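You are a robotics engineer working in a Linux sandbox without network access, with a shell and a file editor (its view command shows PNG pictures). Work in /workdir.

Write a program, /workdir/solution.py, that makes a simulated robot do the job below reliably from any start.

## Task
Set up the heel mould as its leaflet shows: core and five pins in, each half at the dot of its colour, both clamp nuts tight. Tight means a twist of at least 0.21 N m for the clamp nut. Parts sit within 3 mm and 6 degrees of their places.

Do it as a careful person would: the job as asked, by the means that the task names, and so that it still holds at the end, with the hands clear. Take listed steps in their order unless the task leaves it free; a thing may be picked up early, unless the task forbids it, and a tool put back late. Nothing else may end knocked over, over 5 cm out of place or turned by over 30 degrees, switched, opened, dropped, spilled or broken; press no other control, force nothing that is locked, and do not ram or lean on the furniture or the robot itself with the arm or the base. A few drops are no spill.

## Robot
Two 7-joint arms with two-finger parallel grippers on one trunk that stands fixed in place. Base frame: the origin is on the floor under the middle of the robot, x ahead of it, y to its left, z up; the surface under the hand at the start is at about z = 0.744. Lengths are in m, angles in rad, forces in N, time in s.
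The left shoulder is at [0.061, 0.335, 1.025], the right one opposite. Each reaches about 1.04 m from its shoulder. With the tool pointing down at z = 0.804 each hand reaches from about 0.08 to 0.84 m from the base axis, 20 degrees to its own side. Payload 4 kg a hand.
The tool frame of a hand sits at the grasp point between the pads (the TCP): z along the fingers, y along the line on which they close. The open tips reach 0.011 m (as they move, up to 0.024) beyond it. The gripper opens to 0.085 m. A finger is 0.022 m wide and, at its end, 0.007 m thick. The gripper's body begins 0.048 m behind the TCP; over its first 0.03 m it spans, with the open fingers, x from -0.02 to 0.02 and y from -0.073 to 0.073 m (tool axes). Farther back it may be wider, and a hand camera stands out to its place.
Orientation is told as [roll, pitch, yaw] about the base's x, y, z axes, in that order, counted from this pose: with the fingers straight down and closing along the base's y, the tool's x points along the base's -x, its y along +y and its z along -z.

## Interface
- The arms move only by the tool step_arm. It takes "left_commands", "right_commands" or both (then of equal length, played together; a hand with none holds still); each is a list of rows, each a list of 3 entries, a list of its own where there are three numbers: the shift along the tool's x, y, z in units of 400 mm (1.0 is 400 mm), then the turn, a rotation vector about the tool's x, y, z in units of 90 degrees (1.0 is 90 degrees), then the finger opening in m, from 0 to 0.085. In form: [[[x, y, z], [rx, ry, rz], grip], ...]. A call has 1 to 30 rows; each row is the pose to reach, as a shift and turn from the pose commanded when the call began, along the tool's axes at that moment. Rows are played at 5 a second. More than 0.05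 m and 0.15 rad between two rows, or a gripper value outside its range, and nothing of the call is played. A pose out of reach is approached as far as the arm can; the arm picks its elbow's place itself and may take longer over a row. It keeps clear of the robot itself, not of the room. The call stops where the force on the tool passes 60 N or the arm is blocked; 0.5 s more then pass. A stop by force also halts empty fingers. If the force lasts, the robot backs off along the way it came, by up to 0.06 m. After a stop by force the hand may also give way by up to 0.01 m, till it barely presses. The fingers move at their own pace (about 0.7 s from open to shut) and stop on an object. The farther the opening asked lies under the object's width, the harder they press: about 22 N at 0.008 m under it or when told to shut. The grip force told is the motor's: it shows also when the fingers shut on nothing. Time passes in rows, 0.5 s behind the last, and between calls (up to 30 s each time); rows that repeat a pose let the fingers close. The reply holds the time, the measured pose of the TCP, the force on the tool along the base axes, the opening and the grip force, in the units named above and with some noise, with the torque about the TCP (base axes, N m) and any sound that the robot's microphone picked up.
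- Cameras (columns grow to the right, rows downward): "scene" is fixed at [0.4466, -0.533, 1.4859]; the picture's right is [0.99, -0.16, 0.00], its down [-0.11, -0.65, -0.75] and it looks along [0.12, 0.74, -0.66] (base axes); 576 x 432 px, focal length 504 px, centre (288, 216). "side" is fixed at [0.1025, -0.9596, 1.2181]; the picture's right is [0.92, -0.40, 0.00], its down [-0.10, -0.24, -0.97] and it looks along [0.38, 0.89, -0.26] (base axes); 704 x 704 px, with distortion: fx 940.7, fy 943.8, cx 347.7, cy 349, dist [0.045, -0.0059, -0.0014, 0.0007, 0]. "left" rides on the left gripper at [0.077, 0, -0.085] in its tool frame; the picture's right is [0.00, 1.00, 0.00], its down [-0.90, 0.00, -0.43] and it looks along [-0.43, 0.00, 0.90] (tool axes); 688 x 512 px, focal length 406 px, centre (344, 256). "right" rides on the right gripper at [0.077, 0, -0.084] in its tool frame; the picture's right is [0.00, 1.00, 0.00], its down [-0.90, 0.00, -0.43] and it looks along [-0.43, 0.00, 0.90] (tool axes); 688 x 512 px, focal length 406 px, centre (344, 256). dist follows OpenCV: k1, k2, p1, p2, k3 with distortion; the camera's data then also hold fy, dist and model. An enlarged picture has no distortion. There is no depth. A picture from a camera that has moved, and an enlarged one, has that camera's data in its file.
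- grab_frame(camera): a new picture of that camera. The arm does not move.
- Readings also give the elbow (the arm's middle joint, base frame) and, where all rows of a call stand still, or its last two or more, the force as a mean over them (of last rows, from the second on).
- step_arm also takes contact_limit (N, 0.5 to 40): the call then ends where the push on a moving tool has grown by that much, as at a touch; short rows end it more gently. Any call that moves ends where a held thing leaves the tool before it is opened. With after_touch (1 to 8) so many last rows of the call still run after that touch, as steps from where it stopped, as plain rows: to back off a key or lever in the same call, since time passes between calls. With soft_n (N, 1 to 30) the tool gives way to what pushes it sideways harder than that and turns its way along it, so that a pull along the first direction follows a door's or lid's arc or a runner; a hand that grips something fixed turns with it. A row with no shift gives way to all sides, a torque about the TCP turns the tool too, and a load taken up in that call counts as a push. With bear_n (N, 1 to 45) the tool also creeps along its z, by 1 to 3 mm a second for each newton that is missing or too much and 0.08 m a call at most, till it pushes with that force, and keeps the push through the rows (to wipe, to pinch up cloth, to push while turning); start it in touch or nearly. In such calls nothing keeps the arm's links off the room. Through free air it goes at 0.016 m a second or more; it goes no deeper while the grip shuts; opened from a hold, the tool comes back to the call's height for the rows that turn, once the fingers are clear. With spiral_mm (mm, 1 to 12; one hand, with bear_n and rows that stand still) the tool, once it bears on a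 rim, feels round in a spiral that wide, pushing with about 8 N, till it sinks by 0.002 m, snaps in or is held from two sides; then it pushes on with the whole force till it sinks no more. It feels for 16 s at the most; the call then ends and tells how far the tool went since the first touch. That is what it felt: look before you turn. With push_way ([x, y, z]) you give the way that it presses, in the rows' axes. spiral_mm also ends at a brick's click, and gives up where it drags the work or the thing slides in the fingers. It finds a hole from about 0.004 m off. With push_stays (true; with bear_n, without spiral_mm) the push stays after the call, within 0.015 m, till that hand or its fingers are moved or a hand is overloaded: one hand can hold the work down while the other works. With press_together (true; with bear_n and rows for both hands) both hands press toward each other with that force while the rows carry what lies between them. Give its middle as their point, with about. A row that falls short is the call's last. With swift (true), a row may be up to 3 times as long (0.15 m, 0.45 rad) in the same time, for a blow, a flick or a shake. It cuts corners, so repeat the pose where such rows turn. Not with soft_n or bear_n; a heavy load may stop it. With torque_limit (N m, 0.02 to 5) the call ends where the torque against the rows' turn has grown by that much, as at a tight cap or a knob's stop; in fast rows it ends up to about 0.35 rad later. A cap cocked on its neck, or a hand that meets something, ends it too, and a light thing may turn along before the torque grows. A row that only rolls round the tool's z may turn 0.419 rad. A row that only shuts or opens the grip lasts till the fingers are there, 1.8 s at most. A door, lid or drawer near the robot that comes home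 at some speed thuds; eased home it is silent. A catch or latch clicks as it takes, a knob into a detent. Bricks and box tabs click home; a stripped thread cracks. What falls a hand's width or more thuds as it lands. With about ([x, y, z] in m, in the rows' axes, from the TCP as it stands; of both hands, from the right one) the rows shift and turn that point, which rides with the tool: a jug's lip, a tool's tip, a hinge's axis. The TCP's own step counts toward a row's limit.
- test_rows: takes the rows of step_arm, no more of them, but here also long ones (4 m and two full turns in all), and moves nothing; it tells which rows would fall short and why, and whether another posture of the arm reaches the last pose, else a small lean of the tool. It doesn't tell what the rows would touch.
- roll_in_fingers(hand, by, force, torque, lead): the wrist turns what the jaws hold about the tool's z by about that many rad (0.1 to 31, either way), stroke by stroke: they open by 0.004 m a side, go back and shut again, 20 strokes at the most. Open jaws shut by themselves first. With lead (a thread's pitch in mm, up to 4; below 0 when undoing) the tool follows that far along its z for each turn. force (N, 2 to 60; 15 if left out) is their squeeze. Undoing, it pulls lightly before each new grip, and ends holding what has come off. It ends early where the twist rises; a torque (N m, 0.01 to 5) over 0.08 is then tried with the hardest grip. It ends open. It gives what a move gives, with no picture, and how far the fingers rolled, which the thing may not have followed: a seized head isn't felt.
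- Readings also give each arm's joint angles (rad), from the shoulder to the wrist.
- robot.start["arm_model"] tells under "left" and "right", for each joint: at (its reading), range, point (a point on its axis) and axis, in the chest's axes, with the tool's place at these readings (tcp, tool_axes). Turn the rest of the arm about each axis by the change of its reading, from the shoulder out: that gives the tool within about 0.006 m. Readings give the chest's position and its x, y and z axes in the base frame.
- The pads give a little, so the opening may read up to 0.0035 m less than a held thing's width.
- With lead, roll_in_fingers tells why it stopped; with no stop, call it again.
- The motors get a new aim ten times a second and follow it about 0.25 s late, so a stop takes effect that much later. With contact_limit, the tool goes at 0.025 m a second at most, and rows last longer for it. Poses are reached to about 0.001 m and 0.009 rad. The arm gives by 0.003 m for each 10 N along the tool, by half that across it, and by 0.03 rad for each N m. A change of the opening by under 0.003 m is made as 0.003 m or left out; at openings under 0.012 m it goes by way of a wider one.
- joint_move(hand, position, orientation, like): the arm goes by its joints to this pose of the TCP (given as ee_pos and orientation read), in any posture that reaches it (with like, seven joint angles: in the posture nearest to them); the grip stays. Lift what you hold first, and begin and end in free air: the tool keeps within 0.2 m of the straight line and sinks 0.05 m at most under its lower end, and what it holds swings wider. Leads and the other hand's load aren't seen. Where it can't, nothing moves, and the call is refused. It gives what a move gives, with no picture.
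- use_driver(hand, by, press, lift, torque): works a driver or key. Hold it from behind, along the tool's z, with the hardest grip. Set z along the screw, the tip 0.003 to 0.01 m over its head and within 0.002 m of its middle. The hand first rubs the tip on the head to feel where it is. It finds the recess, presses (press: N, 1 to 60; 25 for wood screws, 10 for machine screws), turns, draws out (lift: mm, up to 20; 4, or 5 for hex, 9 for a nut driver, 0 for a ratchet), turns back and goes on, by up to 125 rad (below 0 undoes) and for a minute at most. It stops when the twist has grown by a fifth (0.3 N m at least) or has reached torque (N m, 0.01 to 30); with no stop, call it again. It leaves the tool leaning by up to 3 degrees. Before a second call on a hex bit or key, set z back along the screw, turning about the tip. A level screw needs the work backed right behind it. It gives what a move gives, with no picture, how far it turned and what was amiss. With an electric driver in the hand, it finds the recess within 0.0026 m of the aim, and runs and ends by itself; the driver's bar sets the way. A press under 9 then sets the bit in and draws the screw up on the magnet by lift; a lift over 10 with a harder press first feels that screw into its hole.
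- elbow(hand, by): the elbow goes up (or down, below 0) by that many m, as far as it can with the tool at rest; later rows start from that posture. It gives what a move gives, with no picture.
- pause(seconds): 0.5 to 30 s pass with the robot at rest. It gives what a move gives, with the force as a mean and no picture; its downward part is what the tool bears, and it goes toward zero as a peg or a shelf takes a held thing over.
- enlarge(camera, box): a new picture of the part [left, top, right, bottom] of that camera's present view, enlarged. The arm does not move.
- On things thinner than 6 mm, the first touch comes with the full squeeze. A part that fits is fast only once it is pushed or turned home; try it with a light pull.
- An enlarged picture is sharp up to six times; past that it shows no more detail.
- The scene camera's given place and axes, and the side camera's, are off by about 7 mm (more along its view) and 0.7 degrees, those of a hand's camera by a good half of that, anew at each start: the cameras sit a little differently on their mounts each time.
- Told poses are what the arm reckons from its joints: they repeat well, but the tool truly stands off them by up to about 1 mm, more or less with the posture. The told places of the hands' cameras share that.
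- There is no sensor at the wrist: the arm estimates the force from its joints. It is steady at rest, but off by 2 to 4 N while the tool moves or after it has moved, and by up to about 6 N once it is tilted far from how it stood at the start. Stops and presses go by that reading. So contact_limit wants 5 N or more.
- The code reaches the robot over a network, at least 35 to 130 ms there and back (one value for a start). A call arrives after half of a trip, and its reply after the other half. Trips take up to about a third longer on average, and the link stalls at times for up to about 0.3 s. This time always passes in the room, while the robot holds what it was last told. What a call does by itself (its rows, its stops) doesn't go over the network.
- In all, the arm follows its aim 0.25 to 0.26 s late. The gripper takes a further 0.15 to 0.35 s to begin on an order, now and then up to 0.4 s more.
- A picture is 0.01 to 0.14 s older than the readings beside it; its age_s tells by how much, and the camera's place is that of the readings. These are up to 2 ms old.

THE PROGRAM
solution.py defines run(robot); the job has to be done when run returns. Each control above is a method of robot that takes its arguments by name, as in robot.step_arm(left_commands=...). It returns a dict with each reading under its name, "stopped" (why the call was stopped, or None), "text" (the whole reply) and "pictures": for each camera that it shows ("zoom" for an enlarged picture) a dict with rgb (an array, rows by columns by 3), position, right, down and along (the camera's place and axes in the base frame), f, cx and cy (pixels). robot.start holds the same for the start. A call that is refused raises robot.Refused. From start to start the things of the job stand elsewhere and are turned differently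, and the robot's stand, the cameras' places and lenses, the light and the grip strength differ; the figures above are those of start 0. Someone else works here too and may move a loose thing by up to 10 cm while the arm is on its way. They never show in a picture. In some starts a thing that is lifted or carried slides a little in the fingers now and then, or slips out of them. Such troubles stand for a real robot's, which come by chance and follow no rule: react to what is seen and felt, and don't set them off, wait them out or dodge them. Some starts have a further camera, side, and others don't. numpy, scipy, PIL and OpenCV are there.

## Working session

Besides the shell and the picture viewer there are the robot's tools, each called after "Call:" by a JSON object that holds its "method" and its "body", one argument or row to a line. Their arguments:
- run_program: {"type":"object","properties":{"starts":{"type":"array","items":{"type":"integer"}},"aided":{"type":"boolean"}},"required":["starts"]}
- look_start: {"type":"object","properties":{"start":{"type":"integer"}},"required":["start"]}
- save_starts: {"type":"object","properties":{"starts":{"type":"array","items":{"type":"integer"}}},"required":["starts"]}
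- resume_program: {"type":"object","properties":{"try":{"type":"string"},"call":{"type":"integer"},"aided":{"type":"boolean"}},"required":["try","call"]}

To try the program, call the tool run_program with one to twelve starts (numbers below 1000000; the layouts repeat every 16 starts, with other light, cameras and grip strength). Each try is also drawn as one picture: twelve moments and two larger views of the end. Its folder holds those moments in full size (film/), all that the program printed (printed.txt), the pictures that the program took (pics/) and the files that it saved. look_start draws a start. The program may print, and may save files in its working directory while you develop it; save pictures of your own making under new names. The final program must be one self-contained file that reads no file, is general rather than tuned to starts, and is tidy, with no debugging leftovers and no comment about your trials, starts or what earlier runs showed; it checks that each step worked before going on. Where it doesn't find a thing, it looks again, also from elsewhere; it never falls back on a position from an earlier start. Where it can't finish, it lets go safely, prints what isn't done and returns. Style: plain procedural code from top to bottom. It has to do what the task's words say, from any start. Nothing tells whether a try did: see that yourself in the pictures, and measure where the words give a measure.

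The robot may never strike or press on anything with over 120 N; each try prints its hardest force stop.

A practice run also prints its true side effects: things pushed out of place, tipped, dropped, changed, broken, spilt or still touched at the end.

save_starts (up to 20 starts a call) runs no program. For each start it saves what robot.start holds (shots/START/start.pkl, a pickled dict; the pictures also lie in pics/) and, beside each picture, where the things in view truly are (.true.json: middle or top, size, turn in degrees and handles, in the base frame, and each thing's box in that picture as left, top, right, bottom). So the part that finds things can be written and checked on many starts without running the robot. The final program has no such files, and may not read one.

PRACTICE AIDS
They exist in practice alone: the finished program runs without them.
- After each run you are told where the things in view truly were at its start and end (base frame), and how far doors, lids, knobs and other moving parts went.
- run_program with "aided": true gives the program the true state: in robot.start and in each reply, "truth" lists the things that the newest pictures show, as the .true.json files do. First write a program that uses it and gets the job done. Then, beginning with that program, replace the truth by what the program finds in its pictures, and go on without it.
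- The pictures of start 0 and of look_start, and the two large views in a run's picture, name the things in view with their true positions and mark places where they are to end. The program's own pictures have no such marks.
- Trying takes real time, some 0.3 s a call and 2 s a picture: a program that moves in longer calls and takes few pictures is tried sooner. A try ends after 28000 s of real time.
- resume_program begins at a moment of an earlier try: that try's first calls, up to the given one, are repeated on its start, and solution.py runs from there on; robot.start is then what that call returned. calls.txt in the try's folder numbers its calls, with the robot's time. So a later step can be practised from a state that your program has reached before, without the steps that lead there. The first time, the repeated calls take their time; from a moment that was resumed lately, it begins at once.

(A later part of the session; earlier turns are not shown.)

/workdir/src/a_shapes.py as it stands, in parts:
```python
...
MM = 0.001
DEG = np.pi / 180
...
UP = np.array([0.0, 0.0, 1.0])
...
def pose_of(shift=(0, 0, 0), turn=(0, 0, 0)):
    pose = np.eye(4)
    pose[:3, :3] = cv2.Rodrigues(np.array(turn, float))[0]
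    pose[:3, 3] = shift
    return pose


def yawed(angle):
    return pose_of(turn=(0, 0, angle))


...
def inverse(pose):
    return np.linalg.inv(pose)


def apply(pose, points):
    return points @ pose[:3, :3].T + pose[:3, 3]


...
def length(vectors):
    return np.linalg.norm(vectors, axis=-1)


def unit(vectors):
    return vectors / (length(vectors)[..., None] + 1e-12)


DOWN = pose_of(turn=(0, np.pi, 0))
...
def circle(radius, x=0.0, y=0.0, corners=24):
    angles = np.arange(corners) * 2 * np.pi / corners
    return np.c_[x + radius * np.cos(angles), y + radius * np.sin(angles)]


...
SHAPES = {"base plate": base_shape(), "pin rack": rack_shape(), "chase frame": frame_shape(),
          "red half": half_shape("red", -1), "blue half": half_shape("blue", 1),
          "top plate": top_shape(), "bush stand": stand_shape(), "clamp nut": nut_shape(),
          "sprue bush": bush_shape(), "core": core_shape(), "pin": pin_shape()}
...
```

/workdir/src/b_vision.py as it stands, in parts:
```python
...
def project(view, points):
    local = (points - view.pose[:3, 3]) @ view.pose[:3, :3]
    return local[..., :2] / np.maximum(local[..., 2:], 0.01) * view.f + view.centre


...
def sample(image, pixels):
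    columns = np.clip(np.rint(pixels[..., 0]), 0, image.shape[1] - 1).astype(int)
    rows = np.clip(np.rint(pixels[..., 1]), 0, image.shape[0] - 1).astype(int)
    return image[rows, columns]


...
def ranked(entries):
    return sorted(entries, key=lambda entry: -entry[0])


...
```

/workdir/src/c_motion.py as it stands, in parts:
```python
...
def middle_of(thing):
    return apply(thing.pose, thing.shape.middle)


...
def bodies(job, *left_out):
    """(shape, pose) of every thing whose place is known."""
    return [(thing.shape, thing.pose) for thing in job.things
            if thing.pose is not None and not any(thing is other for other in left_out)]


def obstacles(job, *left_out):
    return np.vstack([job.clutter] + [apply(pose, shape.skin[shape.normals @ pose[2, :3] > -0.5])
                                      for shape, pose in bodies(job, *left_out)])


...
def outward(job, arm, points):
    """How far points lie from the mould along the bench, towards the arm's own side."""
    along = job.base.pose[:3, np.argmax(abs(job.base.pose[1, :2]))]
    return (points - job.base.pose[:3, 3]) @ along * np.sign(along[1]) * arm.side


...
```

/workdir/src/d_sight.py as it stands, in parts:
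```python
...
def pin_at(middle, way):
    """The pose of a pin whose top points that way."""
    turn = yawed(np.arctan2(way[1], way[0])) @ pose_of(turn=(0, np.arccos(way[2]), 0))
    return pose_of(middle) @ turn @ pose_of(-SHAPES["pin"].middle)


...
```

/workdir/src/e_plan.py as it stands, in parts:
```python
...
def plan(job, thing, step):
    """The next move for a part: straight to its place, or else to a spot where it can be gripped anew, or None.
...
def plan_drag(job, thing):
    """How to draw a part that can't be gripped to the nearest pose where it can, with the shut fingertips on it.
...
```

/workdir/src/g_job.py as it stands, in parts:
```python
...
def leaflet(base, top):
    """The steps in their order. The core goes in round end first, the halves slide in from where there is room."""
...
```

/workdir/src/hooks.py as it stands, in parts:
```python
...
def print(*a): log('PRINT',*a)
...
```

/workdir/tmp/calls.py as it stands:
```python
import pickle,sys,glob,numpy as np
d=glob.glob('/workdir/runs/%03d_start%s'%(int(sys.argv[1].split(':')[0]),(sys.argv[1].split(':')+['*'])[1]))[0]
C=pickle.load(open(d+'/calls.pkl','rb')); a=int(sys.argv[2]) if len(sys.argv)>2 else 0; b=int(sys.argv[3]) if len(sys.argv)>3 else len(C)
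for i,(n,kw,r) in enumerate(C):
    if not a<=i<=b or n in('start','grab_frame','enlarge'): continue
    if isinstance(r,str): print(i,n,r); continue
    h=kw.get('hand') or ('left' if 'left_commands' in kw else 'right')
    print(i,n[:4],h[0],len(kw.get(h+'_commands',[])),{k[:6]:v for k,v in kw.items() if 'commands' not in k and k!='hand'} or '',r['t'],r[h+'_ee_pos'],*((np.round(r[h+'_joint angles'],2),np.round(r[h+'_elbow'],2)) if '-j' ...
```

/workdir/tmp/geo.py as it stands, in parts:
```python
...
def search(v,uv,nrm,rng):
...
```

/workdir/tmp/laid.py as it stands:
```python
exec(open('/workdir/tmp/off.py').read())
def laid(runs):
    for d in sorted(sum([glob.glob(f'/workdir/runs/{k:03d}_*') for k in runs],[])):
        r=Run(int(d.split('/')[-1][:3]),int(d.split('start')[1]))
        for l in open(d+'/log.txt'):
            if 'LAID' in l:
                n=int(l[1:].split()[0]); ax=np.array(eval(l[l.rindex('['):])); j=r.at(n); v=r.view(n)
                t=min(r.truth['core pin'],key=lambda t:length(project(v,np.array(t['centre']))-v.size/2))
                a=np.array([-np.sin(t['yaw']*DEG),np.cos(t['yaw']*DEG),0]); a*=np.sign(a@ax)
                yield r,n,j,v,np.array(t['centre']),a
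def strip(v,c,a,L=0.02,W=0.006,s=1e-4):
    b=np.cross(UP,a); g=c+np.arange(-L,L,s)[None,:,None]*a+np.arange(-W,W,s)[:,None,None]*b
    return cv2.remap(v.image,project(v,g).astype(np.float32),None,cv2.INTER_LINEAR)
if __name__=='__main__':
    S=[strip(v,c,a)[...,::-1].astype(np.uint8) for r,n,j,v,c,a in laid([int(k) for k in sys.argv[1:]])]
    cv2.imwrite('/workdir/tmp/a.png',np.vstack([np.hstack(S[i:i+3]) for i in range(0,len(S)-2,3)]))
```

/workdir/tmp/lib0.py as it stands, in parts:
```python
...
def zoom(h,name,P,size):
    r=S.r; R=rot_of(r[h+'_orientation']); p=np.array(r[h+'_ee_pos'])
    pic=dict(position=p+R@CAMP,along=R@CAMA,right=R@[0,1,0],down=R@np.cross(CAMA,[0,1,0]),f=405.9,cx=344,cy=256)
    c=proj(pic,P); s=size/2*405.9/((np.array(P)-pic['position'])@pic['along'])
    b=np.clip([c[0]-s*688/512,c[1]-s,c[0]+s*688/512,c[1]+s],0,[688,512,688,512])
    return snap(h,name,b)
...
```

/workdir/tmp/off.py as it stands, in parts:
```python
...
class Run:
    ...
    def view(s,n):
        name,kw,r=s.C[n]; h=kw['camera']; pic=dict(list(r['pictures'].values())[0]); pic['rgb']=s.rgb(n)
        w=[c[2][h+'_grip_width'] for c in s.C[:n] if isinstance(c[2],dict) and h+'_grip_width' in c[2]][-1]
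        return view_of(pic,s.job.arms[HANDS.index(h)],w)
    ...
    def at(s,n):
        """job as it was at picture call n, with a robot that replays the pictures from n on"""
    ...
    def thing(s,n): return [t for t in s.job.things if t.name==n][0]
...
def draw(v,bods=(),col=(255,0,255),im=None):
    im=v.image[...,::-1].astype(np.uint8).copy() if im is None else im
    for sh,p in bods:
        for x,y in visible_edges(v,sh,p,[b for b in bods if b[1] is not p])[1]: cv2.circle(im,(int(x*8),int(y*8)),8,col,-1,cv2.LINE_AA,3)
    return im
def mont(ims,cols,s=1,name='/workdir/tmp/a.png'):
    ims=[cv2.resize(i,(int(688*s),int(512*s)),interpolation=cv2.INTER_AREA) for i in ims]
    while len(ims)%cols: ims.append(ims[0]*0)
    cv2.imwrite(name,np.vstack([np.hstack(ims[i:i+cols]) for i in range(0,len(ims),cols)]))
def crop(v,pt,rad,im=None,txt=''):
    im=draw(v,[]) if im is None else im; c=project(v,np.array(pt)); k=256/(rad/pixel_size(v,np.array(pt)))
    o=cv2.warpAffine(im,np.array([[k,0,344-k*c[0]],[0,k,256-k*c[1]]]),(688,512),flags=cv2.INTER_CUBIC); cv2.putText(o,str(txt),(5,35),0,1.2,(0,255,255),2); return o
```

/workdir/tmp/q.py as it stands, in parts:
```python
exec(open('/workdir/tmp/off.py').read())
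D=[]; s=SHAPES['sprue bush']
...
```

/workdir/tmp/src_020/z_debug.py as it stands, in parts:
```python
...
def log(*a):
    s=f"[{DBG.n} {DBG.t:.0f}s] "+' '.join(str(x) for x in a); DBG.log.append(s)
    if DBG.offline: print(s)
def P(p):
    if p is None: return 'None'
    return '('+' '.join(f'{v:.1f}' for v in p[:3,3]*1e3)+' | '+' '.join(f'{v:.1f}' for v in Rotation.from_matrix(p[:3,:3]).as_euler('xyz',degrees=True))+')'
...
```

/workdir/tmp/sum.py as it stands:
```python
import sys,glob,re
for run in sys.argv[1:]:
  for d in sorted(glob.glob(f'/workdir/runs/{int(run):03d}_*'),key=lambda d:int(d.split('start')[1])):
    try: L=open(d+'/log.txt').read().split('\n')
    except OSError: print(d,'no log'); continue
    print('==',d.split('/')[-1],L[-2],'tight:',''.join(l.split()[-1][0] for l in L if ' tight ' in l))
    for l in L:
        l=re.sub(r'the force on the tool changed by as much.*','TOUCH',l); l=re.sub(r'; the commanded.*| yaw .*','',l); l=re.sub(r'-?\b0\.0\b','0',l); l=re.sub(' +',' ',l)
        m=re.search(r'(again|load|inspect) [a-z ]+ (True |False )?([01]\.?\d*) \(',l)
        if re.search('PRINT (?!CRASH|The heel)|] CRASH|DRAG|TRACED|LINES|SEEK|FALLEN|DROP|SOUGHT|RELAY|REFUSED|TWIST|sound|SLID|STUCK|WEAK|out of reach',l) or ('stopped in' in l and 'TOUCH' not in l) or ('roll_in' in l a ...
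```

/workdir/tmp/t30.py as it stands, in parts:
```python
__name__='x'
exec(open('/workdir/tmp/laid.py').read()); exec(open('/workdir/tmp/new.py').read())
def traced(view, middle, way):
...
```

```bash
cd /workdir && cat > tmp/ds.sh <<'EOF'
#!/bin/bash
python3 /workdir/tmp/sum.py $1 | grep -v -E "SEEK|RELAY|DROP" | sed -E 's/ err .*//; s/\.0\b//g' | cut -c1-${2:-120} | grep -v -E "(SOUGHT|TRACED|FALLEN).* 0\.[789][0-9]?( |$)|SOUGHT pin 0.6|inspect .* False 0\.[012]|LINES \[\([3-9]"
EOF
chmod +x tmp/ds.sh; tmp/ds.sh 26 | sed -n '/start3/,$p' | head -70
```

```text
== 026_start3 [1026 2014s] cpu 287 tight: 
   [118 221s] again core 0.64 (-1.3 0.1 0.8 | 0 2.5 0)
   [124 239s] STUCK (0.2 -0.4 2.9 | 0 0 0.1) [3.7, 1.2, 6.8]
   [174 310s] inspect pin False 0.48 (-0.6 1 6.4 | 10.2 9.3 0.8)
   [209 357s] LINES [(2.5, [783, 135, 765], 0.9), (1, [792, 143, 736], 0), (0.8, [670, 42, 758], 0)]
   [209 357s] SOUGHT pin 0.55 (777.5 133.9 750.5 | 0 20 12)
   [215 376s] PRINT the pin wasn't caught by the fingers
   [278 444s] inspect pin False 0.37 (-0.1 2.3 -0.4 | -3 -0.8 0)
   [422 691s] LINES [(2.8, [740, 145, 736], 0), (2.1, [736, 137, 758], 0), (1.1, [763, 192, 762], 0.8)]
   [425 704s] PRINT there is no way to get at the pin
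   [425 704s] PRINT GAVE UP pin [([-20, 17, 3], 1), ([-20, -18, 3], 0), ([-83, 79, -20], 90), ([-105, 110, -2], 0), ([-7
   [446 754s] inspect pin True 0.59 (-1 -0.8 -0.4 | -0.7 0 0)
   [446 754s] SOUGHT pin 0.59 (771.7 166.5 738.6 | -0.7 0 98.1)
   [457 770s] load pin 0.93 (0.4 0 0 | 0.5 4.9 -0.4) SLID
   [461 776s] STUCK (-0.1 0.1 2.3 | 0.2 -0.2 0.1) [-1.3, -1.2, 2.8]
   [537 882s] LINES [(1.3, [771, 131, 762], 0.8), (1.2, [764, 159, 752], 0), (1.2, [680, 68, 771], 1)]
   [540 896s] TRACED 0 None 
   [540 896s] PRINT the pin is nowhere to be seen
   [540 896s] PRINT GAVE UP pin [([-20, 17, 3], 1), ([-20, -18, 3], 0), ([-83, 79, -20], 90), ([12, 16, 3], 0), ([-10, 5
   [590 999s] SOUGHT red half 0.69 (627.9 295.6 759.7 | 180 0 -164.1)
   [594 1022s] < step_arm the left upper arm leant on something, up to 97 N / hardest press of base, trunk or arm so far
   [594 1022s] PRINT the left hand was stopped on its way
   [595 1025s] < step_arm the left upper arm leant on something, up to 78 N / hardest press of base, trunk or arm so far
   [595 1025s] PRINT the left hand was stopped on its way
   [596 1029s] < step_arm the left upper arm leant on something, up to 76 N / hardest press of base, trunk or arm so far
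   [596 1029s] PRINT the left hand was stopped on its way
   [597 1032s] < step_arm the left upper arm leant on something, up to 74 N / hardest press of base, trunk or arm so far
   [597 1032s] PRINT the left hand was stopped on its way
   [615 1084s] again red half 0.57 (0.6 0 -0.4 | 0 -0.1 0)
   [619 1094s] PRINT the red half wasn't caught by the fingers
   [623 1101s] SOUGHT red half 1 (458.5 129.7 773.4 | 90 0 150.1)
   [670 1209s] inspect blue half False 0.38 (0.4 1.5 1.5 | 5.6 1.9 0.2)
   [682 1241s] FALLEN blue half 0.59
   [720 1347s] SOUGHT blue half 0.61 (786.5 318.1 759.8 | 180 0 33.1)
   [720 1347s] DRAG blue half left (804.3 301.5 785.2 | 0 -12 -45) (796.8 310.8 785.2 | 0 -12 -45) to (779 327.5 759.8 |
   [756 1448s] SOUGHT blue half 1 (363.6 23.7 773.4 | -90 0 90.3)
   [801 1558s] inspect top plate False 0.3 (0 -0.1 1.1 | 1.6 -0.4 -1.2)
   [812 1580s] FALLEN top plate 0
   [848 1637s] SOUGHT top plate 0.58 (615.5 195.4 733.8 | 0 0 44.8)
   [848 1637s] DRAG top plate left (616.2 195.2 771.5 | 0 0 -60) (614.7 207.1 771.5 | 0 0 -60) to (614 207.3 733.8 | 0 0
== 026_start4 [937 2008s] cpu 197 tight: 
   [85 186s] again core 0.03 ()
   [85 186s] PRINT the core isn't where it was
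   [372 732s] load pin 0.86 (2.3 0.8 -3.9 | 0.2 -6.8 0.1) SLID
   [374 736s] STUCK (-0.6 -1.1 5.8 | -0.2 0.7 -0.1) [-1, -0.2, 8.8]
   [379 738s] load pin 0.93 (-2.5 -0.9 5.1 | 0.2 1.1 0.1) SLID
   [394 755s] inspect pin False 0.88 (-0.2 -0.3 3.8 | -0.9 -8.1 0.1)
   [398 768s] again pin 0.53 ()
   [398 768s] PRINT the pin isn't where it was
   [405 784s] inspect pin False 0.65 (-0.6 0 3.5 | -1.3 11.3 -0.1)
   [418 807s] STUCK (1.3 -6.2 7 | -0.5 0.3 0.3) [-1.2, 3.3, 12.8]
   [423 808s] load pin 0.77 (-0.6 -0.5 -0.3 | 0 5.5 0.1) SLID
   [428 815s] STUCK (-1 0.1 2.3 | -0.3 0.1 0) [-1.7, -1.1, 10.5]
   [433 816s] load pin 0.84 (-0.6 0.3 -3.5 | 0 6.7 0.2) SLID
   [546 1038s] inspect pin False 0.87 (0 -0.1 4.1 | 0.6 7.9 0)
   [549 1045s] again pin 0.37 ()
   [549 1045s] PRINT the pin isn't where it was
   [555 1050s] inspect pin True 0.63 (0.1 0 -0.5 | -2.1 -0.2 0)
   [754 1400s] LINES [(2.5, [580, -42, 763], 0), (1.3, [683, 67, 757], 0), (1.2, [702, -72, 767], 0.8)]
   [758 1415s] TRACED 0.62 (588 -45.5 762.5 | -151 90 0)
   [758 1415s] PRINT there is no way to get at the pin
   [758 1415s] PRINT GAVE UP pin [([-20, 16, 2], 5), ([-20, -18, 2], 1), ([23, -1, 2], 5), ([11, 16, 2], 1), ([20, 6, 1]
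   [819 1584s] SOUGHT red half 1 (352.6 122.4 781.1 | 29.9 90 0)
   [826 1611s] PRINT the red half wasn't caught by the fingers
   [839 1656s] PRINT the red half wasn't caught by the fingers
   [845 1676s] SOUGHT red half 1 (353 122.5 781.1 | 29.9 90 0)
   [852 1702s] PRINT the red half wasn't caught by the fingers
   [873 1759s] SOUGHT red half 1 (355.5 124.8 781.1 | 29.6 90 0)
   [878 1782s] again red half 0.5 ()
   [878 1782s] PRINT the red half isn't where it was
```

```bash
cd /workdir && export OMP_NUM_THREADS=1 OPENBLAS_NUM_THREADS=1 && grep -E "^\[(59[0-9]|60[0-9]|61[0-9]|62[0-9]) " runs/026_start3/log.txt | cut -c1-300; python3 tmp/calls.py 26:3 584 612 -j | cut -c1-200
```

```text
[590 999s]  SOUGHT red half 0.69 (627.9 295.6 759.7 | 180.0 0.0 -164.1) err [ 0.3  0.5 -0.3] tilt 180 yaw -164.0
[590 999s] PLAN red half left RELAY 50.0 (662.2 308.6 762.4 | -0.0 45.0 105.9) (430.7 111.5 776.7 | -0.0 -45.0 180.0)
[594 1022s]   < step_arm the left upper arm leant on something, up to 97 N / hardest press of base, trunk or arm so far: 95 N / stops so far: 1 / stopped in row 4 (left hand): the arm was blocked (upper arm on something outside); the commanded pose is now the measured one | stopped in row 4 (left ha
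[594 1022s] PRINT the left hand was stopped on its way
[594 1022s] PLAN red half left RELAY 50.5 (662.2 308.6 762.4 | -0.0 45.0 105.9) (430.7 111.5 776.7 | -0.0 -45.0 180.0)
[595 1025s]   < step_arm the left upper arm leant on something, up to 78 N / hardest press of base, trunk or arm so far: 95 N / stops so far: 2 / stopped in row 4 (left hand): the arm was blocked (upper arm on something outside); the commanded pose is now the measured one | stopped in row 4 (left ha
[595 1025s] PRINT the left hand was stopped on its way
[595 1025s] PLAN red half left RELAY 51.0 (662.2 308.6 762.4 | -0.0 45.0 105.9) (430.7 111.5 776.7 | -0.0 -45.0 180.0)
[596 1029s]   < step_arm the left upper arm leant on something, up to 76 N / hardest press of base, trunk or arm so far: 95 N / stops so far: 3 / stopped in row 5 (left hand): the arm was blocked (upper arm on something outside); the commanded pose is now the measured one | stopped in row 5 (left ha
[596 1029s] PRINT the left hand was stopped on its way
[596 1029s] PLAN red half left RELAY 51.5 (662.2 308.6 762.4 | -0.0 45.0 105.9) (430.7 111.5 776.7 | -0.0 -45.0 180.0)
[597 1032s]   < step_arm the left upper arm leant on something, up to 74 N / hardest press of base, trunk or arm so far: 95 N / stops so far: 4 / stopped in row 5 (left hand): the arm was blocked (upper arm on something outside); the commanded pose is now the measured one | stopped in row 5 (left ha
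[597 1032s] PRINT the left hand was stopped on its way
[597 1032s] PLAN red half left RELAY 51.9 (662.2 308.6 762.4 | 0.0 -45.0 -74.1) (488.7 108.1 776.7 | 0.0 45.0 -120.0)
[598 1040s]   < step_arm the left upper arm leant on something, up to 32 N / hardest press of base, trunk or arm so far: 95 N / stops so far: 4 | None
[599 1040s]  again red half 0.74 (0.5 -0.1 0.0 | -0.0 0.0 -0.2) err [-0.1  0.3 -0.3] tilt 180 yaw -164.0
[600 1043s]   < step_arm hardest press of base, trunk or arm so far: 95 N / stops so far: 4 | None
[601 1045s]   < step_arm hardest press of base, trunk or arm so far: 95 N / stops so far: 4 | None
[602 1046s]   < step_arm hardest press of base, trunk or arm so far: 95 N / stops so far: 4 | None
[602 1046s]  picked 0.0128 0.0128 29.9
[603 1053s]   < step_arm hardest press of base, trunk or arm so far: 95 N / stops so far: 4 | None
[604 1054s]   < step_arm hardest press of base, trunk or arm so far: 95 N / stops so far: 4 | None
[605 1057s]   < step_arm hardest press of base, trunk or arm so far: 95 N / stops so far: 4 | None
[605 1057s]  lowered (0.1 1.9 0.2 | 0.0 0.0 0.2) [-2.5, -1.0, 5.9]
[606 1059s]   < step_arm hardest press of base, trunk or arm so far: 95 N / stops so far: 4 | None
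[607 1061s]   < step_arm hardest press of base, trunk or arm so far: 95 N / stops so far: 4 | None
[607 1061s]  SEEK red half [459. 129.  41.]
[608 1068s]   < step_arm hardest press of base, trunk or arm so far: 95 N / stops so far: 4 | None
[609 1072s]   < step_arm hardest press of base, trunk or arm so far: 95 N / stops so far: 4 | None
[610 1073s]   < step_arm hardest press of base, trunk or arm so far: 95 N / stops so far: 4 | None
[612 1073s]  SOUGHT red half 0.95 (471.8 152.4 773.4 | 90.0 -0.0 -29.9) err [ 0.3  1.1 -0.4] tilt 90 yaw 150.0
[612 1073s] PLAN red half left RELAY 8.3 (425.9 145.6 776.6 | -0.0 -45.0 60.1) (485.1 101.8 762.5 | 0.0 45.0 -120.0)
[613 1080s]   < step_arm hardest press of base, trunk or arm so far: 95 N / stops so far: 4 | None
[614 1084s]   < step_arm hardest press of base, trunk or arm so far: 95 N / stops so far: 4 | None
[615 1084s]  again red half 0.57 (0.6 0.0 -0.4 | 0.0 -0.1 0.0) err [ 1.   1.1 -0.4] tilt 90 yaw 150.0
[616 1088s]   < step_arm hardest press of base, trunk or arm so far: 95 N / stops so far: 4 | None
[617 1090s]   < step_arm hardest press of base, trunk or arm so far: 95 N / stops so far: 4 | None
[618 1092s]   < step_arm hardest press of base, trunk or arm so far: 95 N / stops so far: 4 | None
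[619 1094s]   < step_arm hardest press of base, trunk or arm so far: 95 N / stops so far: 4 | None
[619 1094s] PRINT the red half wasn't caught by the fingers
[619 1094s]  SEEK red half [473. 152.  40.]
[620 1099s]   < step_arm hardest press of base, trunk or arm so far: 95 N / stops so far: 4 | None
[621 1101s]   < step_arm hardest press of base, trunk or arm so far: 95 N / stops so far: 4 | None
[623 1101s]  SOUGHT red half 1.0 (458.5 129.7 773.4 | 90.0 -0.0 150.1) err [ 1.   0.  -0.4] tilt 90 yaw 150.0
[623 1101s] PLAN red half left RELAY 8.2 (504.5 136.4 776.6 | 0.0 45.0 60.1) (428.5 163.0 762.5 | 0.0 -45.0 -90.0)
[624 1107s]   < step_arm hardest press of base, trunk or arm so far: 95 N / stops so far: 4 | None
[625 1110s]   < step_arm hardest press of base, trunk or arm so far: 95 N / stops so far: 4 | None
[626 1110s]  again red half 0.83 (0.3 -0.0 -0.8 | -0.0 0.1 -0.0) err [ 0.3 -0.5 -0.4] tilt 90 yaw 150.0
[627 1114s]   < step_arm hardest press of base, trunk or arm so far: 95 N / stops so far: 4 | None
[628 1116s]   < step_arm hardest press of base, trunk or arm so far: 95 N / stops so far: 4 | None
[629 1117s]   < step_arm hardest press of base, trunk or arm so far: 95 N / stops so far: 4 | None
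[629 1117s]  picked 0.0128 0.0128 30.5
586 step r 30  998.8 [0.6434, 0.0257, 1.0453] [ 0.29  0.84 -0.22  0.68 -0.24  1.44  1.16] [ 0.36 -0.24  1.31] 
591 step r 30  1012.0 [0.5575, -0.2038, 0.9901] [ 0.42  0.44  0.53  1.58 -0.61  1.13 -1.64] [ 0.23 -0.26  1.4 ] 
592 step l 2  1013.8 [0.5565, 0.3226, 0.9908] [-0.17  0.44  0.04  1.54 -0.39  1.14 -1.59] [0.24 0.37 1.41] 
593 step l 30  1020.6 [0.6441, 0.3104, 0.8761] [-0.71  0.98 -0.76  1.4  -0.13  0.88  1.03] [0.32 0.56 1.26] 
594 step l 7  1021.8 [0.6514, 0.2994, 0.8812] [-0.71  1.   -0.81  1.38 -0.08  0.87  1.18] [0.32 0.56 1.26] STOP
595 step l 8  1025.3 [0.6552, 0.2917, 0.8857] [-0.69  0.98 -0.79  1.39 -0.11  0.87  1.32] [0.32 0.56 1.26] STOP
596 step l 7  1028.8 [0.661, 0.291, 0.882] [-0.68  1.   -0.78  1.37 -0.14  0.87  1.49] [0.33 0.56 1.26] STOP
597 step l 5  1031.8 [0.664, 0.2897, 0.8763] [-0.69  1.03 -0.8   1.35 -0.12  0.87  1.58] [0.33 0.56 1.25] STOP
598 step l 28  1039.5 [0.6623, 0.3109, 0.8163] [-0.4   1.   -0.1   1.36 -0.84  1.05 -0.98] [0.38 0.47 1.25] 
600 step l 15 {'contac': 10.0} 1043.2 [0.6619, 0.3086, 0.7619] [-0.4   1.09 -0.11  1.36 -0.87  0.97 -0.9 ] [0.4  0.48 1.22] 
601 step l 2  1044.6 [0.6618, 0.3087, 0.7622] [-0.4   1.09 -0.12  1.36 -0.87  0.97 -0.89] [0.4  0.48 1.22] 
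602 step l 4  1046.0 [0.6612, 0.3086, 0.7923] [-0.39  1.03 -0.11  1.37 -0.86  1.   -0.93] [0.39 0.47 1.24] 
603 step l 30  1052.6 [0.4968, 0.1169, 0.8855] [ 1.28  0.82  0.69  1.64  0.29  0.97 -1.92] [0.15 0.04 1.31] 
604 step l 3  1053.8 [0.4894, 0.1076, 0.7965] [ 1.29  1.03  0.66  1.6   0.23  0.91 -2.05] [ 0.17 -0.02  1.24] 
605 step l 14 {'contac': 10.0} 1057.2 [0.4889, 0.1085, 0.7776] [ 1.29  1.07  0.65  1.6   0.22  0.88 -2.06] [ 0.17 -0.02  1.22] 
606 step l 2  1059.4 [0.489, 0.1085, 0.7776] [ 1.29  1.07  0.65  1.6   0.22  0.88 -2.06] [ 0.17 -0.02  1.22] 
607 step l 5  1061.1 [0.4889, 0.1087, 0.831] [ 1.3   0.97  0.68  1.6   0.25  0.96 -2.01] [ 0.16 -0.    1.26] 
608 step l 30  1067.9 [0.4725, 0.1507, 0.979] [ 0.4   0.28 -0.    1.76 -0.    0.92  0.28] [0.17 0.29 1.43] 
609 step l 16  1071.7 [0.4642, 0.1724, 1.0449] [-0.1   0.27 -0.2   1.66 -0.42  1.21  1.63] [0.17 0.35 1.43] 
610 step l 2  1073.4 [0.4641, 0.1726, 1.0449] [-0.1   0.27 -0.2   1.66 -0.42  1.21  1.63] [0.17 0.35 1.43] 
```

```bash
cd /workdir && export OMP_NUM_THREADS=1 OPENBLAS_NUM_THREADS=1 && cat > tmp/sv.py <<'EOF'
# show sought results: args RUN:START:n  (log line number n with SOUGHT); draws the pose in the last zoom(s)
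exec(open('/workdir/tmp/off.py').read())
import re
def parseP(s):
    v=[float(x) for x in re.search(r'\(([-0-9. |]+)\)',s)[1].replace('|','').split()]
    return pose_of(np.array(v[:3])*MM,Rotation.from_euler('xyz',v[3:],degrees=True).as_rotvec())
def sought(a):
    q=list(map(int,a.split(':'))); r=Run(*q[:2]); l=[l for l in open(r.d+'/log.txt') if l.startswith(f'[{q[2]} ') and 'SOUGHT' in l][0]
    name=re.search(r'SOUGHT ([a-z ]+) [01]',l)[1]; pose=parseP(l); sh=SHAPES[name]
    for n in ([q[3]] if len(q)>3 else [k for k in r.zooms if k<=q[2]][::-1]):
        j=r.at(n); v=r.view(n)
        if length(project(v,apply(pose,sh.middle))-v.size/2)<200: break
    return r,j,v,sh,pose,n
if __name__=='__main__':
    ims=[]
    for a in sys.argv[1:]:
        r,j,v,sh,pose,n=sought(a); ims.append(crop(v,apply(pose,sh.middle),1.3*sh.radius,draw(v,[(sh,pose)]),f'{a}:{n}'))
    mont(ims,3,0.65)
EOF
python3 tmp/sv.py 26:3:590 26:3:720 26:3:612 26:4:819 26:3:848 25:1:105 26:2:778 26:4:845 26:3:612:615; python3 - <<'EOF'
exec(open('tmp/off.py').read())
for d in sorted(glob.glob('runs/01[5-9]_*')+glob.glob('runs/02[06]_*')):
    try: r=Run(int(d.split('/')[-1][:3]),int(d.split('start')[1]))
    except Exception: continue
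    print(d[5:],[round(max(outward(r.job,a,np.array(c[2][a.hand+'_elbow'])) for c in r.C if isinstance(c[2],dict) and 'left_elbow' in c[2]),2).item() for a in r.job.arms],end='; ')
EOF
```

```text
015_start1 [0.43, 0.47]; 015_start3 [0.42, 0.46]; 015_start5 [0.44, 0.45]; 015_start8 [0.43, 0.47]; 015_start9 [0.42, 0.48]; 016_start0 [0.44, 0.48]; 016_start11 [0.44, 0.41]; 016_start14 [0.4, 0.44]; 016_start2 [0.37, 0.45]; 016_start6 [0.45, 0.5]; 016_start7 [0.41, 0.53]; 017_start10 [0.42, 0.47]; 017_start12 [0.47, 0.48]; 017_start13 [0.45, 0.36]; 017_start15 [0.45, 0.48]; 017_start16 [0.41, 0.45]; 017_start8 [0.43, 0.46]; 018_start16 [0.41, 0.45]; 018_start19 [0.39, 0.5]; 019_start16 [0.46, 0.45]; 019_start20 [0.45, 0.47]; 020_start0 [0.46, 0.48]; 020_start16 [0.47, 0.45]; 020_start17 [0.42, 0.44]; 020_start18 [0.39, 0.43]; 020_start19 [0.37, 0.5]; 020_start20 [0.43, 0.47]; 026_start1 [0.51, 0.5]; 026_start2 [0.49, 0.48]; 026_start3 [0.51, 0.5]; 026_start4 [0.51, 0.5]; 
```

View /workdir/tmp/a.png

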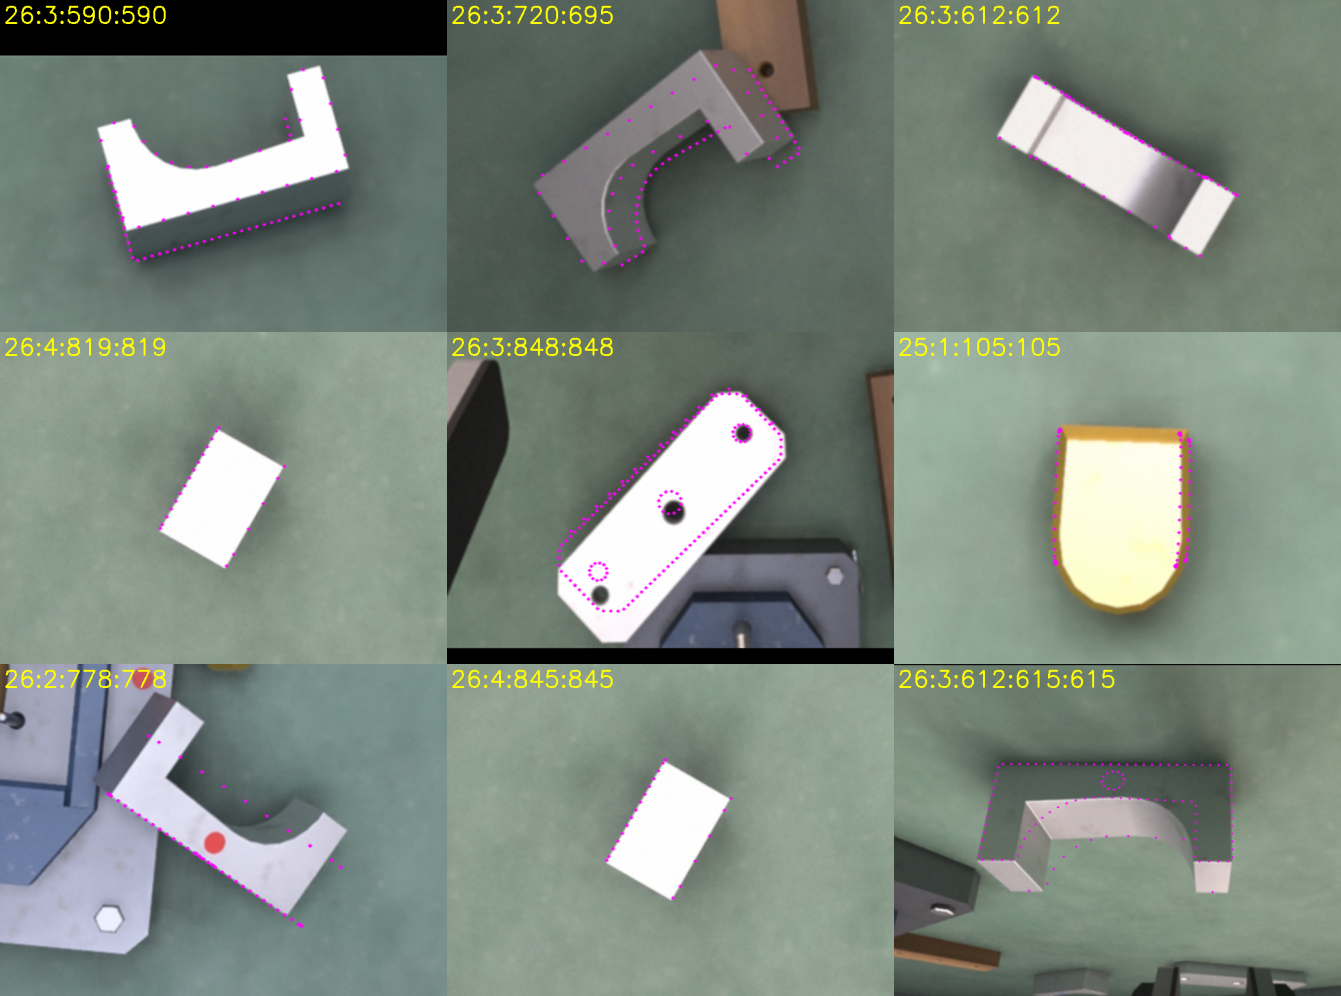

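```bash
cd /workdir && export OMP_NUM_THREADS=1 OPENBLAS_NUM_THREADS=1 && cat > tmp/t32.py <<'EOF'
__name__='x'
exec(open('tmp/sv.py').read())
ims=[]
for a in sys.argv[1:]:
    r,j,v,sh,pose,n=sought(a); t=[t for t in j.things if t.name=='pin' and not t.seated][0]; t.pose=pose
    ims.append(draw(v,bodies(j)))
    pts=obstacles(j,t); print(a,apply(inverse(j.base.pose),middle_of(t))*1e3,(inverse(j.base.pose)@pose)[:3,2])
    m=plan(j,t,leaflet(j.base,r.thing('top plate'))[5])
    print(m and (m.cost,m.hold.width,m.hold.spot))
    if m is None:
        try: arm,tool,sw=plan_drag(j,t); print(P(tool@DOWN),P(sw[-1]@tool@DOWN))
        except Trouble as e: print(e)
mont(ims,3,0.6)
EOF
python3 tmp/t32.py 26:2:715 26:4:758 26:3:425
```

```text
26:2:715 [20.823 14.626  1.98 ] [-0.23  -0.973 -0.   ]
None
there is no way to get at the pin
26:4:758 [24.598 13.901  1.995] [-0.471 -0.882  0.   ]
None
there is no way to get at the pin
26:3:425 [-83.982  79.291 -20.178] [ 0.989  0.146 -0.   ]
None
there is no way to get at the pin
```

View /workdir/tmp/a.png

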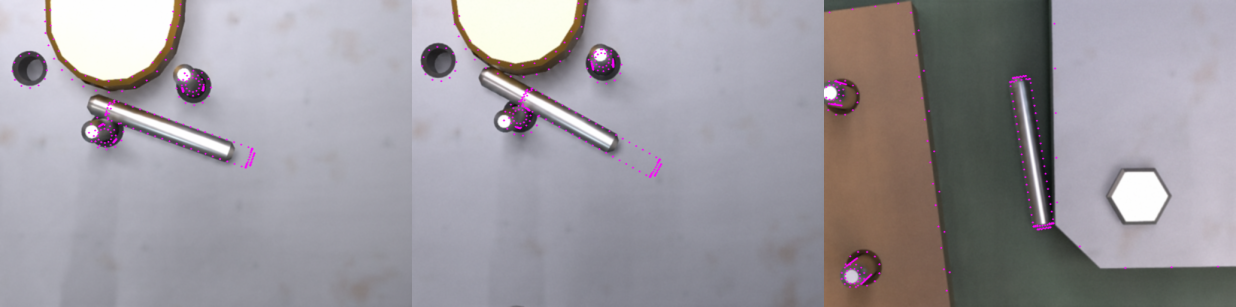

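```bash
cd /workdir && export OMP_NUM_THREADS=1 OPENBLAS_NUM_THREADS=1 && python3 - <<'EOF'
exec(open('tmp/off.py').read())
for d in sorted(glob.glob('runs/0[12]*_*')):
    try: r=Run(int(d.split('/')[-1][:3]),int(d.split('start')[1]))
    except Exception: continue
    for i,c in enumerate(r.C):
        if isinstance(c[2],dict) and 'left the tool' in c[2]['text']:
            h='left' if 'left_commands' in c[1] else 'right'
            k=max(k for k in range(i) if r.C[k][0]=='step_arm' and r.C[k][1].get(h+'_commands') and r.C[k][1][h+'_commands'][0][2]>0)+1
            p0=np.array(r.C[k][2][h+'_ee_pos']); p=np.array(c[2][h+'_ee_pos'])
            print(d[5:],i,'w',r.C[k][2][h+'_grip_width'],'dt',round(c[2]['t']-r.C[k][2]['t'],1),'moved',np.round((p-p0)*1e3),'base',np.round(apply(inverse(r.job.base.pose),p)*1e3),c[2]['stopped'] and c[2]['stopped'][:18],len(c[1][h+'_commands']))
EOF
```

```text
015_start9 119 w 0.004 dt 1.4 moved [-0.  0. 31.] base [-53. 117.  59.] stopped in row 4 ( 4
016_start0 125 w 0.004 dt 4.8 moved [-79.   4.  91.] base [ -6.  61. 120.] stopped in row 14  27
017_start13 237 w 0.0113 dt 1.3 moved [-1.  0. 31.] base [186.  55.  34.] stopped in row 4 ( 4
019_start16 163 w 0.004 dt 2.0 moved [-0.  0. 32.] base [ 37. 140.  62.] stopped in row 1 ( 28
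019_start16 687 w 0.004 dt 7.0 moved [33. 65. 99.] base [-67. 138. 103.] stopped in row 25  27
019_start16 780 w 0.0112 dt 3.1 moved [-16.  49.  95.] base [214.   7.  98.] stopped in row 6 ( 19
019_start16 792 w 0.0112 dt 2.7 moved [-7. 12. 96.] base [136.  30.  98.] stopped in row 4 ( 17
019_start16 849 w 0.0112 dt 2.9 moved [ 66.  -5. 112.] base [ -52. -257.  117.] stopped in row 5 ( 17
019_start16 949 w 0.0112 dt 1.4 moved [ 1.  0. 30.] base [ 134. -301.   34.] stopped in row 4 ( 4
019_start20 706 w 0.0151 dt 3.1 moved [  26. -117.  103.] base [-118.  -57.  121.] stopped in row 6 ( 11
020_start0 68 w 0.0256 dt 1.6 moved [-0.  0. 30.] base [ -89. -138.   46.] stopped in row 4 ( 4
020_start0 147 w 0.004 dt 1.3 moved [ 0. -1. 31.] base [-28. 142.  60.] stopped in row 4 ( 4
020_start0 274 w 0.0156 dt 2.6 moved [ 12. -37.  96.] base [-281.  -97.  113.] stopped in row 4 ( 12
020_start16 245 w 0.0155 dt 2.7 moved [  6. -18.  96.] base [-155.    5.  113.] stopped in row 4 ( 17
020_start17 76 w 0.0255 dt 8.6 moved [  42. -234.   27.] base [ 2.  1. 44.] stopped in row 4 ( 4
020_start17 90 w 0.0039 dt 2.6 moved [-34.  20.  90.] base [ 18.  98. 118.] stopped in row 4 ( 9
020_start17 450 w 0.058 dt 4.9 moved [ 95. -64.  95.] base [ -79. -143.   95.] stopped in row 6 ( 11
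020_start17 490 w 0.0255 dt 3.0 moved [10. 58. 96.] base [238. -16. 113.] stopped in row 4 ( 12
020_start19 196 w 0.004 dt 3.1 moved [-20. -39.  90.] base [-160.   80.  118.] stopped in row 6 ( 22
020_start20 153 w 0.004 dt 1.8 moved [ 1.  0. 30.] base [-13. 138.  58.] stopped in row 4 ( 4
020_start20 154 w 0.004 dt 2.9 moved [ 1.  0. 62.] base [-13. 138.  90.] stopped in row 1 ( 25
020_start20 388 w 0.0292 dt 4.4 moved [68.  1. 96.] base [  67. -121.  103.] stopped in row 13  30
024_start21 119 w 0.0038 dt 1.3 moved [ 0. -0. 30.] base [-37. 118.  61.] stopped in row 4 ( 4
```

```bash
cd /workdir && export OMP_NUM_THREADS=1 OPENBLAS_NUM_THREADS=1 && cat > tmp/t33.py <<'EOF'
__name__='x'
exec(open('tmp/laid.py').read()); exec(open('tmp/sv.py').read())
def traced(view, middle, way):
    across, along = np.mgrid[-35:36, -140:141] * 0.2 * MM
    found=[]
    for turn in range(-15, 16):
        ahead = apply(yawed(turn * DEG), way)
        grid = middle + along[..., None] * ahead + across[..., None] * unit(np.cross(UP, ahead))
        strip = sample(view.image[..., 2], project(view, grid))
        ridge = np.maximum(strip - np.maximum(np.roll(strip, 8, axis=0), np.roll(strip, -8, axis=0)), 0)
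        _, score, _, (x, y) = cv2.minMaxLoc(cv2.blur(ridge / (ridge + 20), (143, 3))[10:-10, 80:-80])
        slopes = np.gradient(strip[y + 5:y + 16, x:x + 161].mean(axis=0))
        found.append((score, pin_at(grid[y + 10, x + 80], ahead if slopes[:20].max() > -slopes[-20:].min() else -ahead),slopes[:20].max(),-slopes[-20:].min()))
    return ranked(found)[0]
S=[]
for d in sorted(sum([glob.glob(f'runs/{int(k):03d}_*') for k in sys.argv[1:]],[])):
    r=Run(int(d.split('/')[-1][:3]),int(d.split('start')[1]))
    for l in open(d+'/log.txt'):
        if 'TRACED' in l and 'None' not in l:
            n=int(l[1:].split()[0]); r.at(n); v=r.view(n); p=parseP(l); s,p,a,b=traced(v,apply(p,SHAPES['pin'].middle),p[:3,2])
            im=strip(v,apply(p,SHAPES['pin'].middle),p[:3,2],s=1.4e-4)[...,::-1].astype(np.uint8).copy(); cv2.putText(im,f'{d[-1]}:{n} {s:.2f} {max(a,b):.0f}/{min(a,b):.0f}',(3,14),0,.5,(0,255,255),1)
            for x in (36,250): cv2.circle(im,(x,43),1,(0,0,255),-1)
            S.append(im)
while len(S)%4: S.append(S[0]*0)
cv2.imwrite('tmp/a.png',np.vstack([np.hstack(S[i:i+4]) for i in range(0,len(S),4)]))
EOF
python3 tmp/t33.py 25 26
```

```text
(no output)
```

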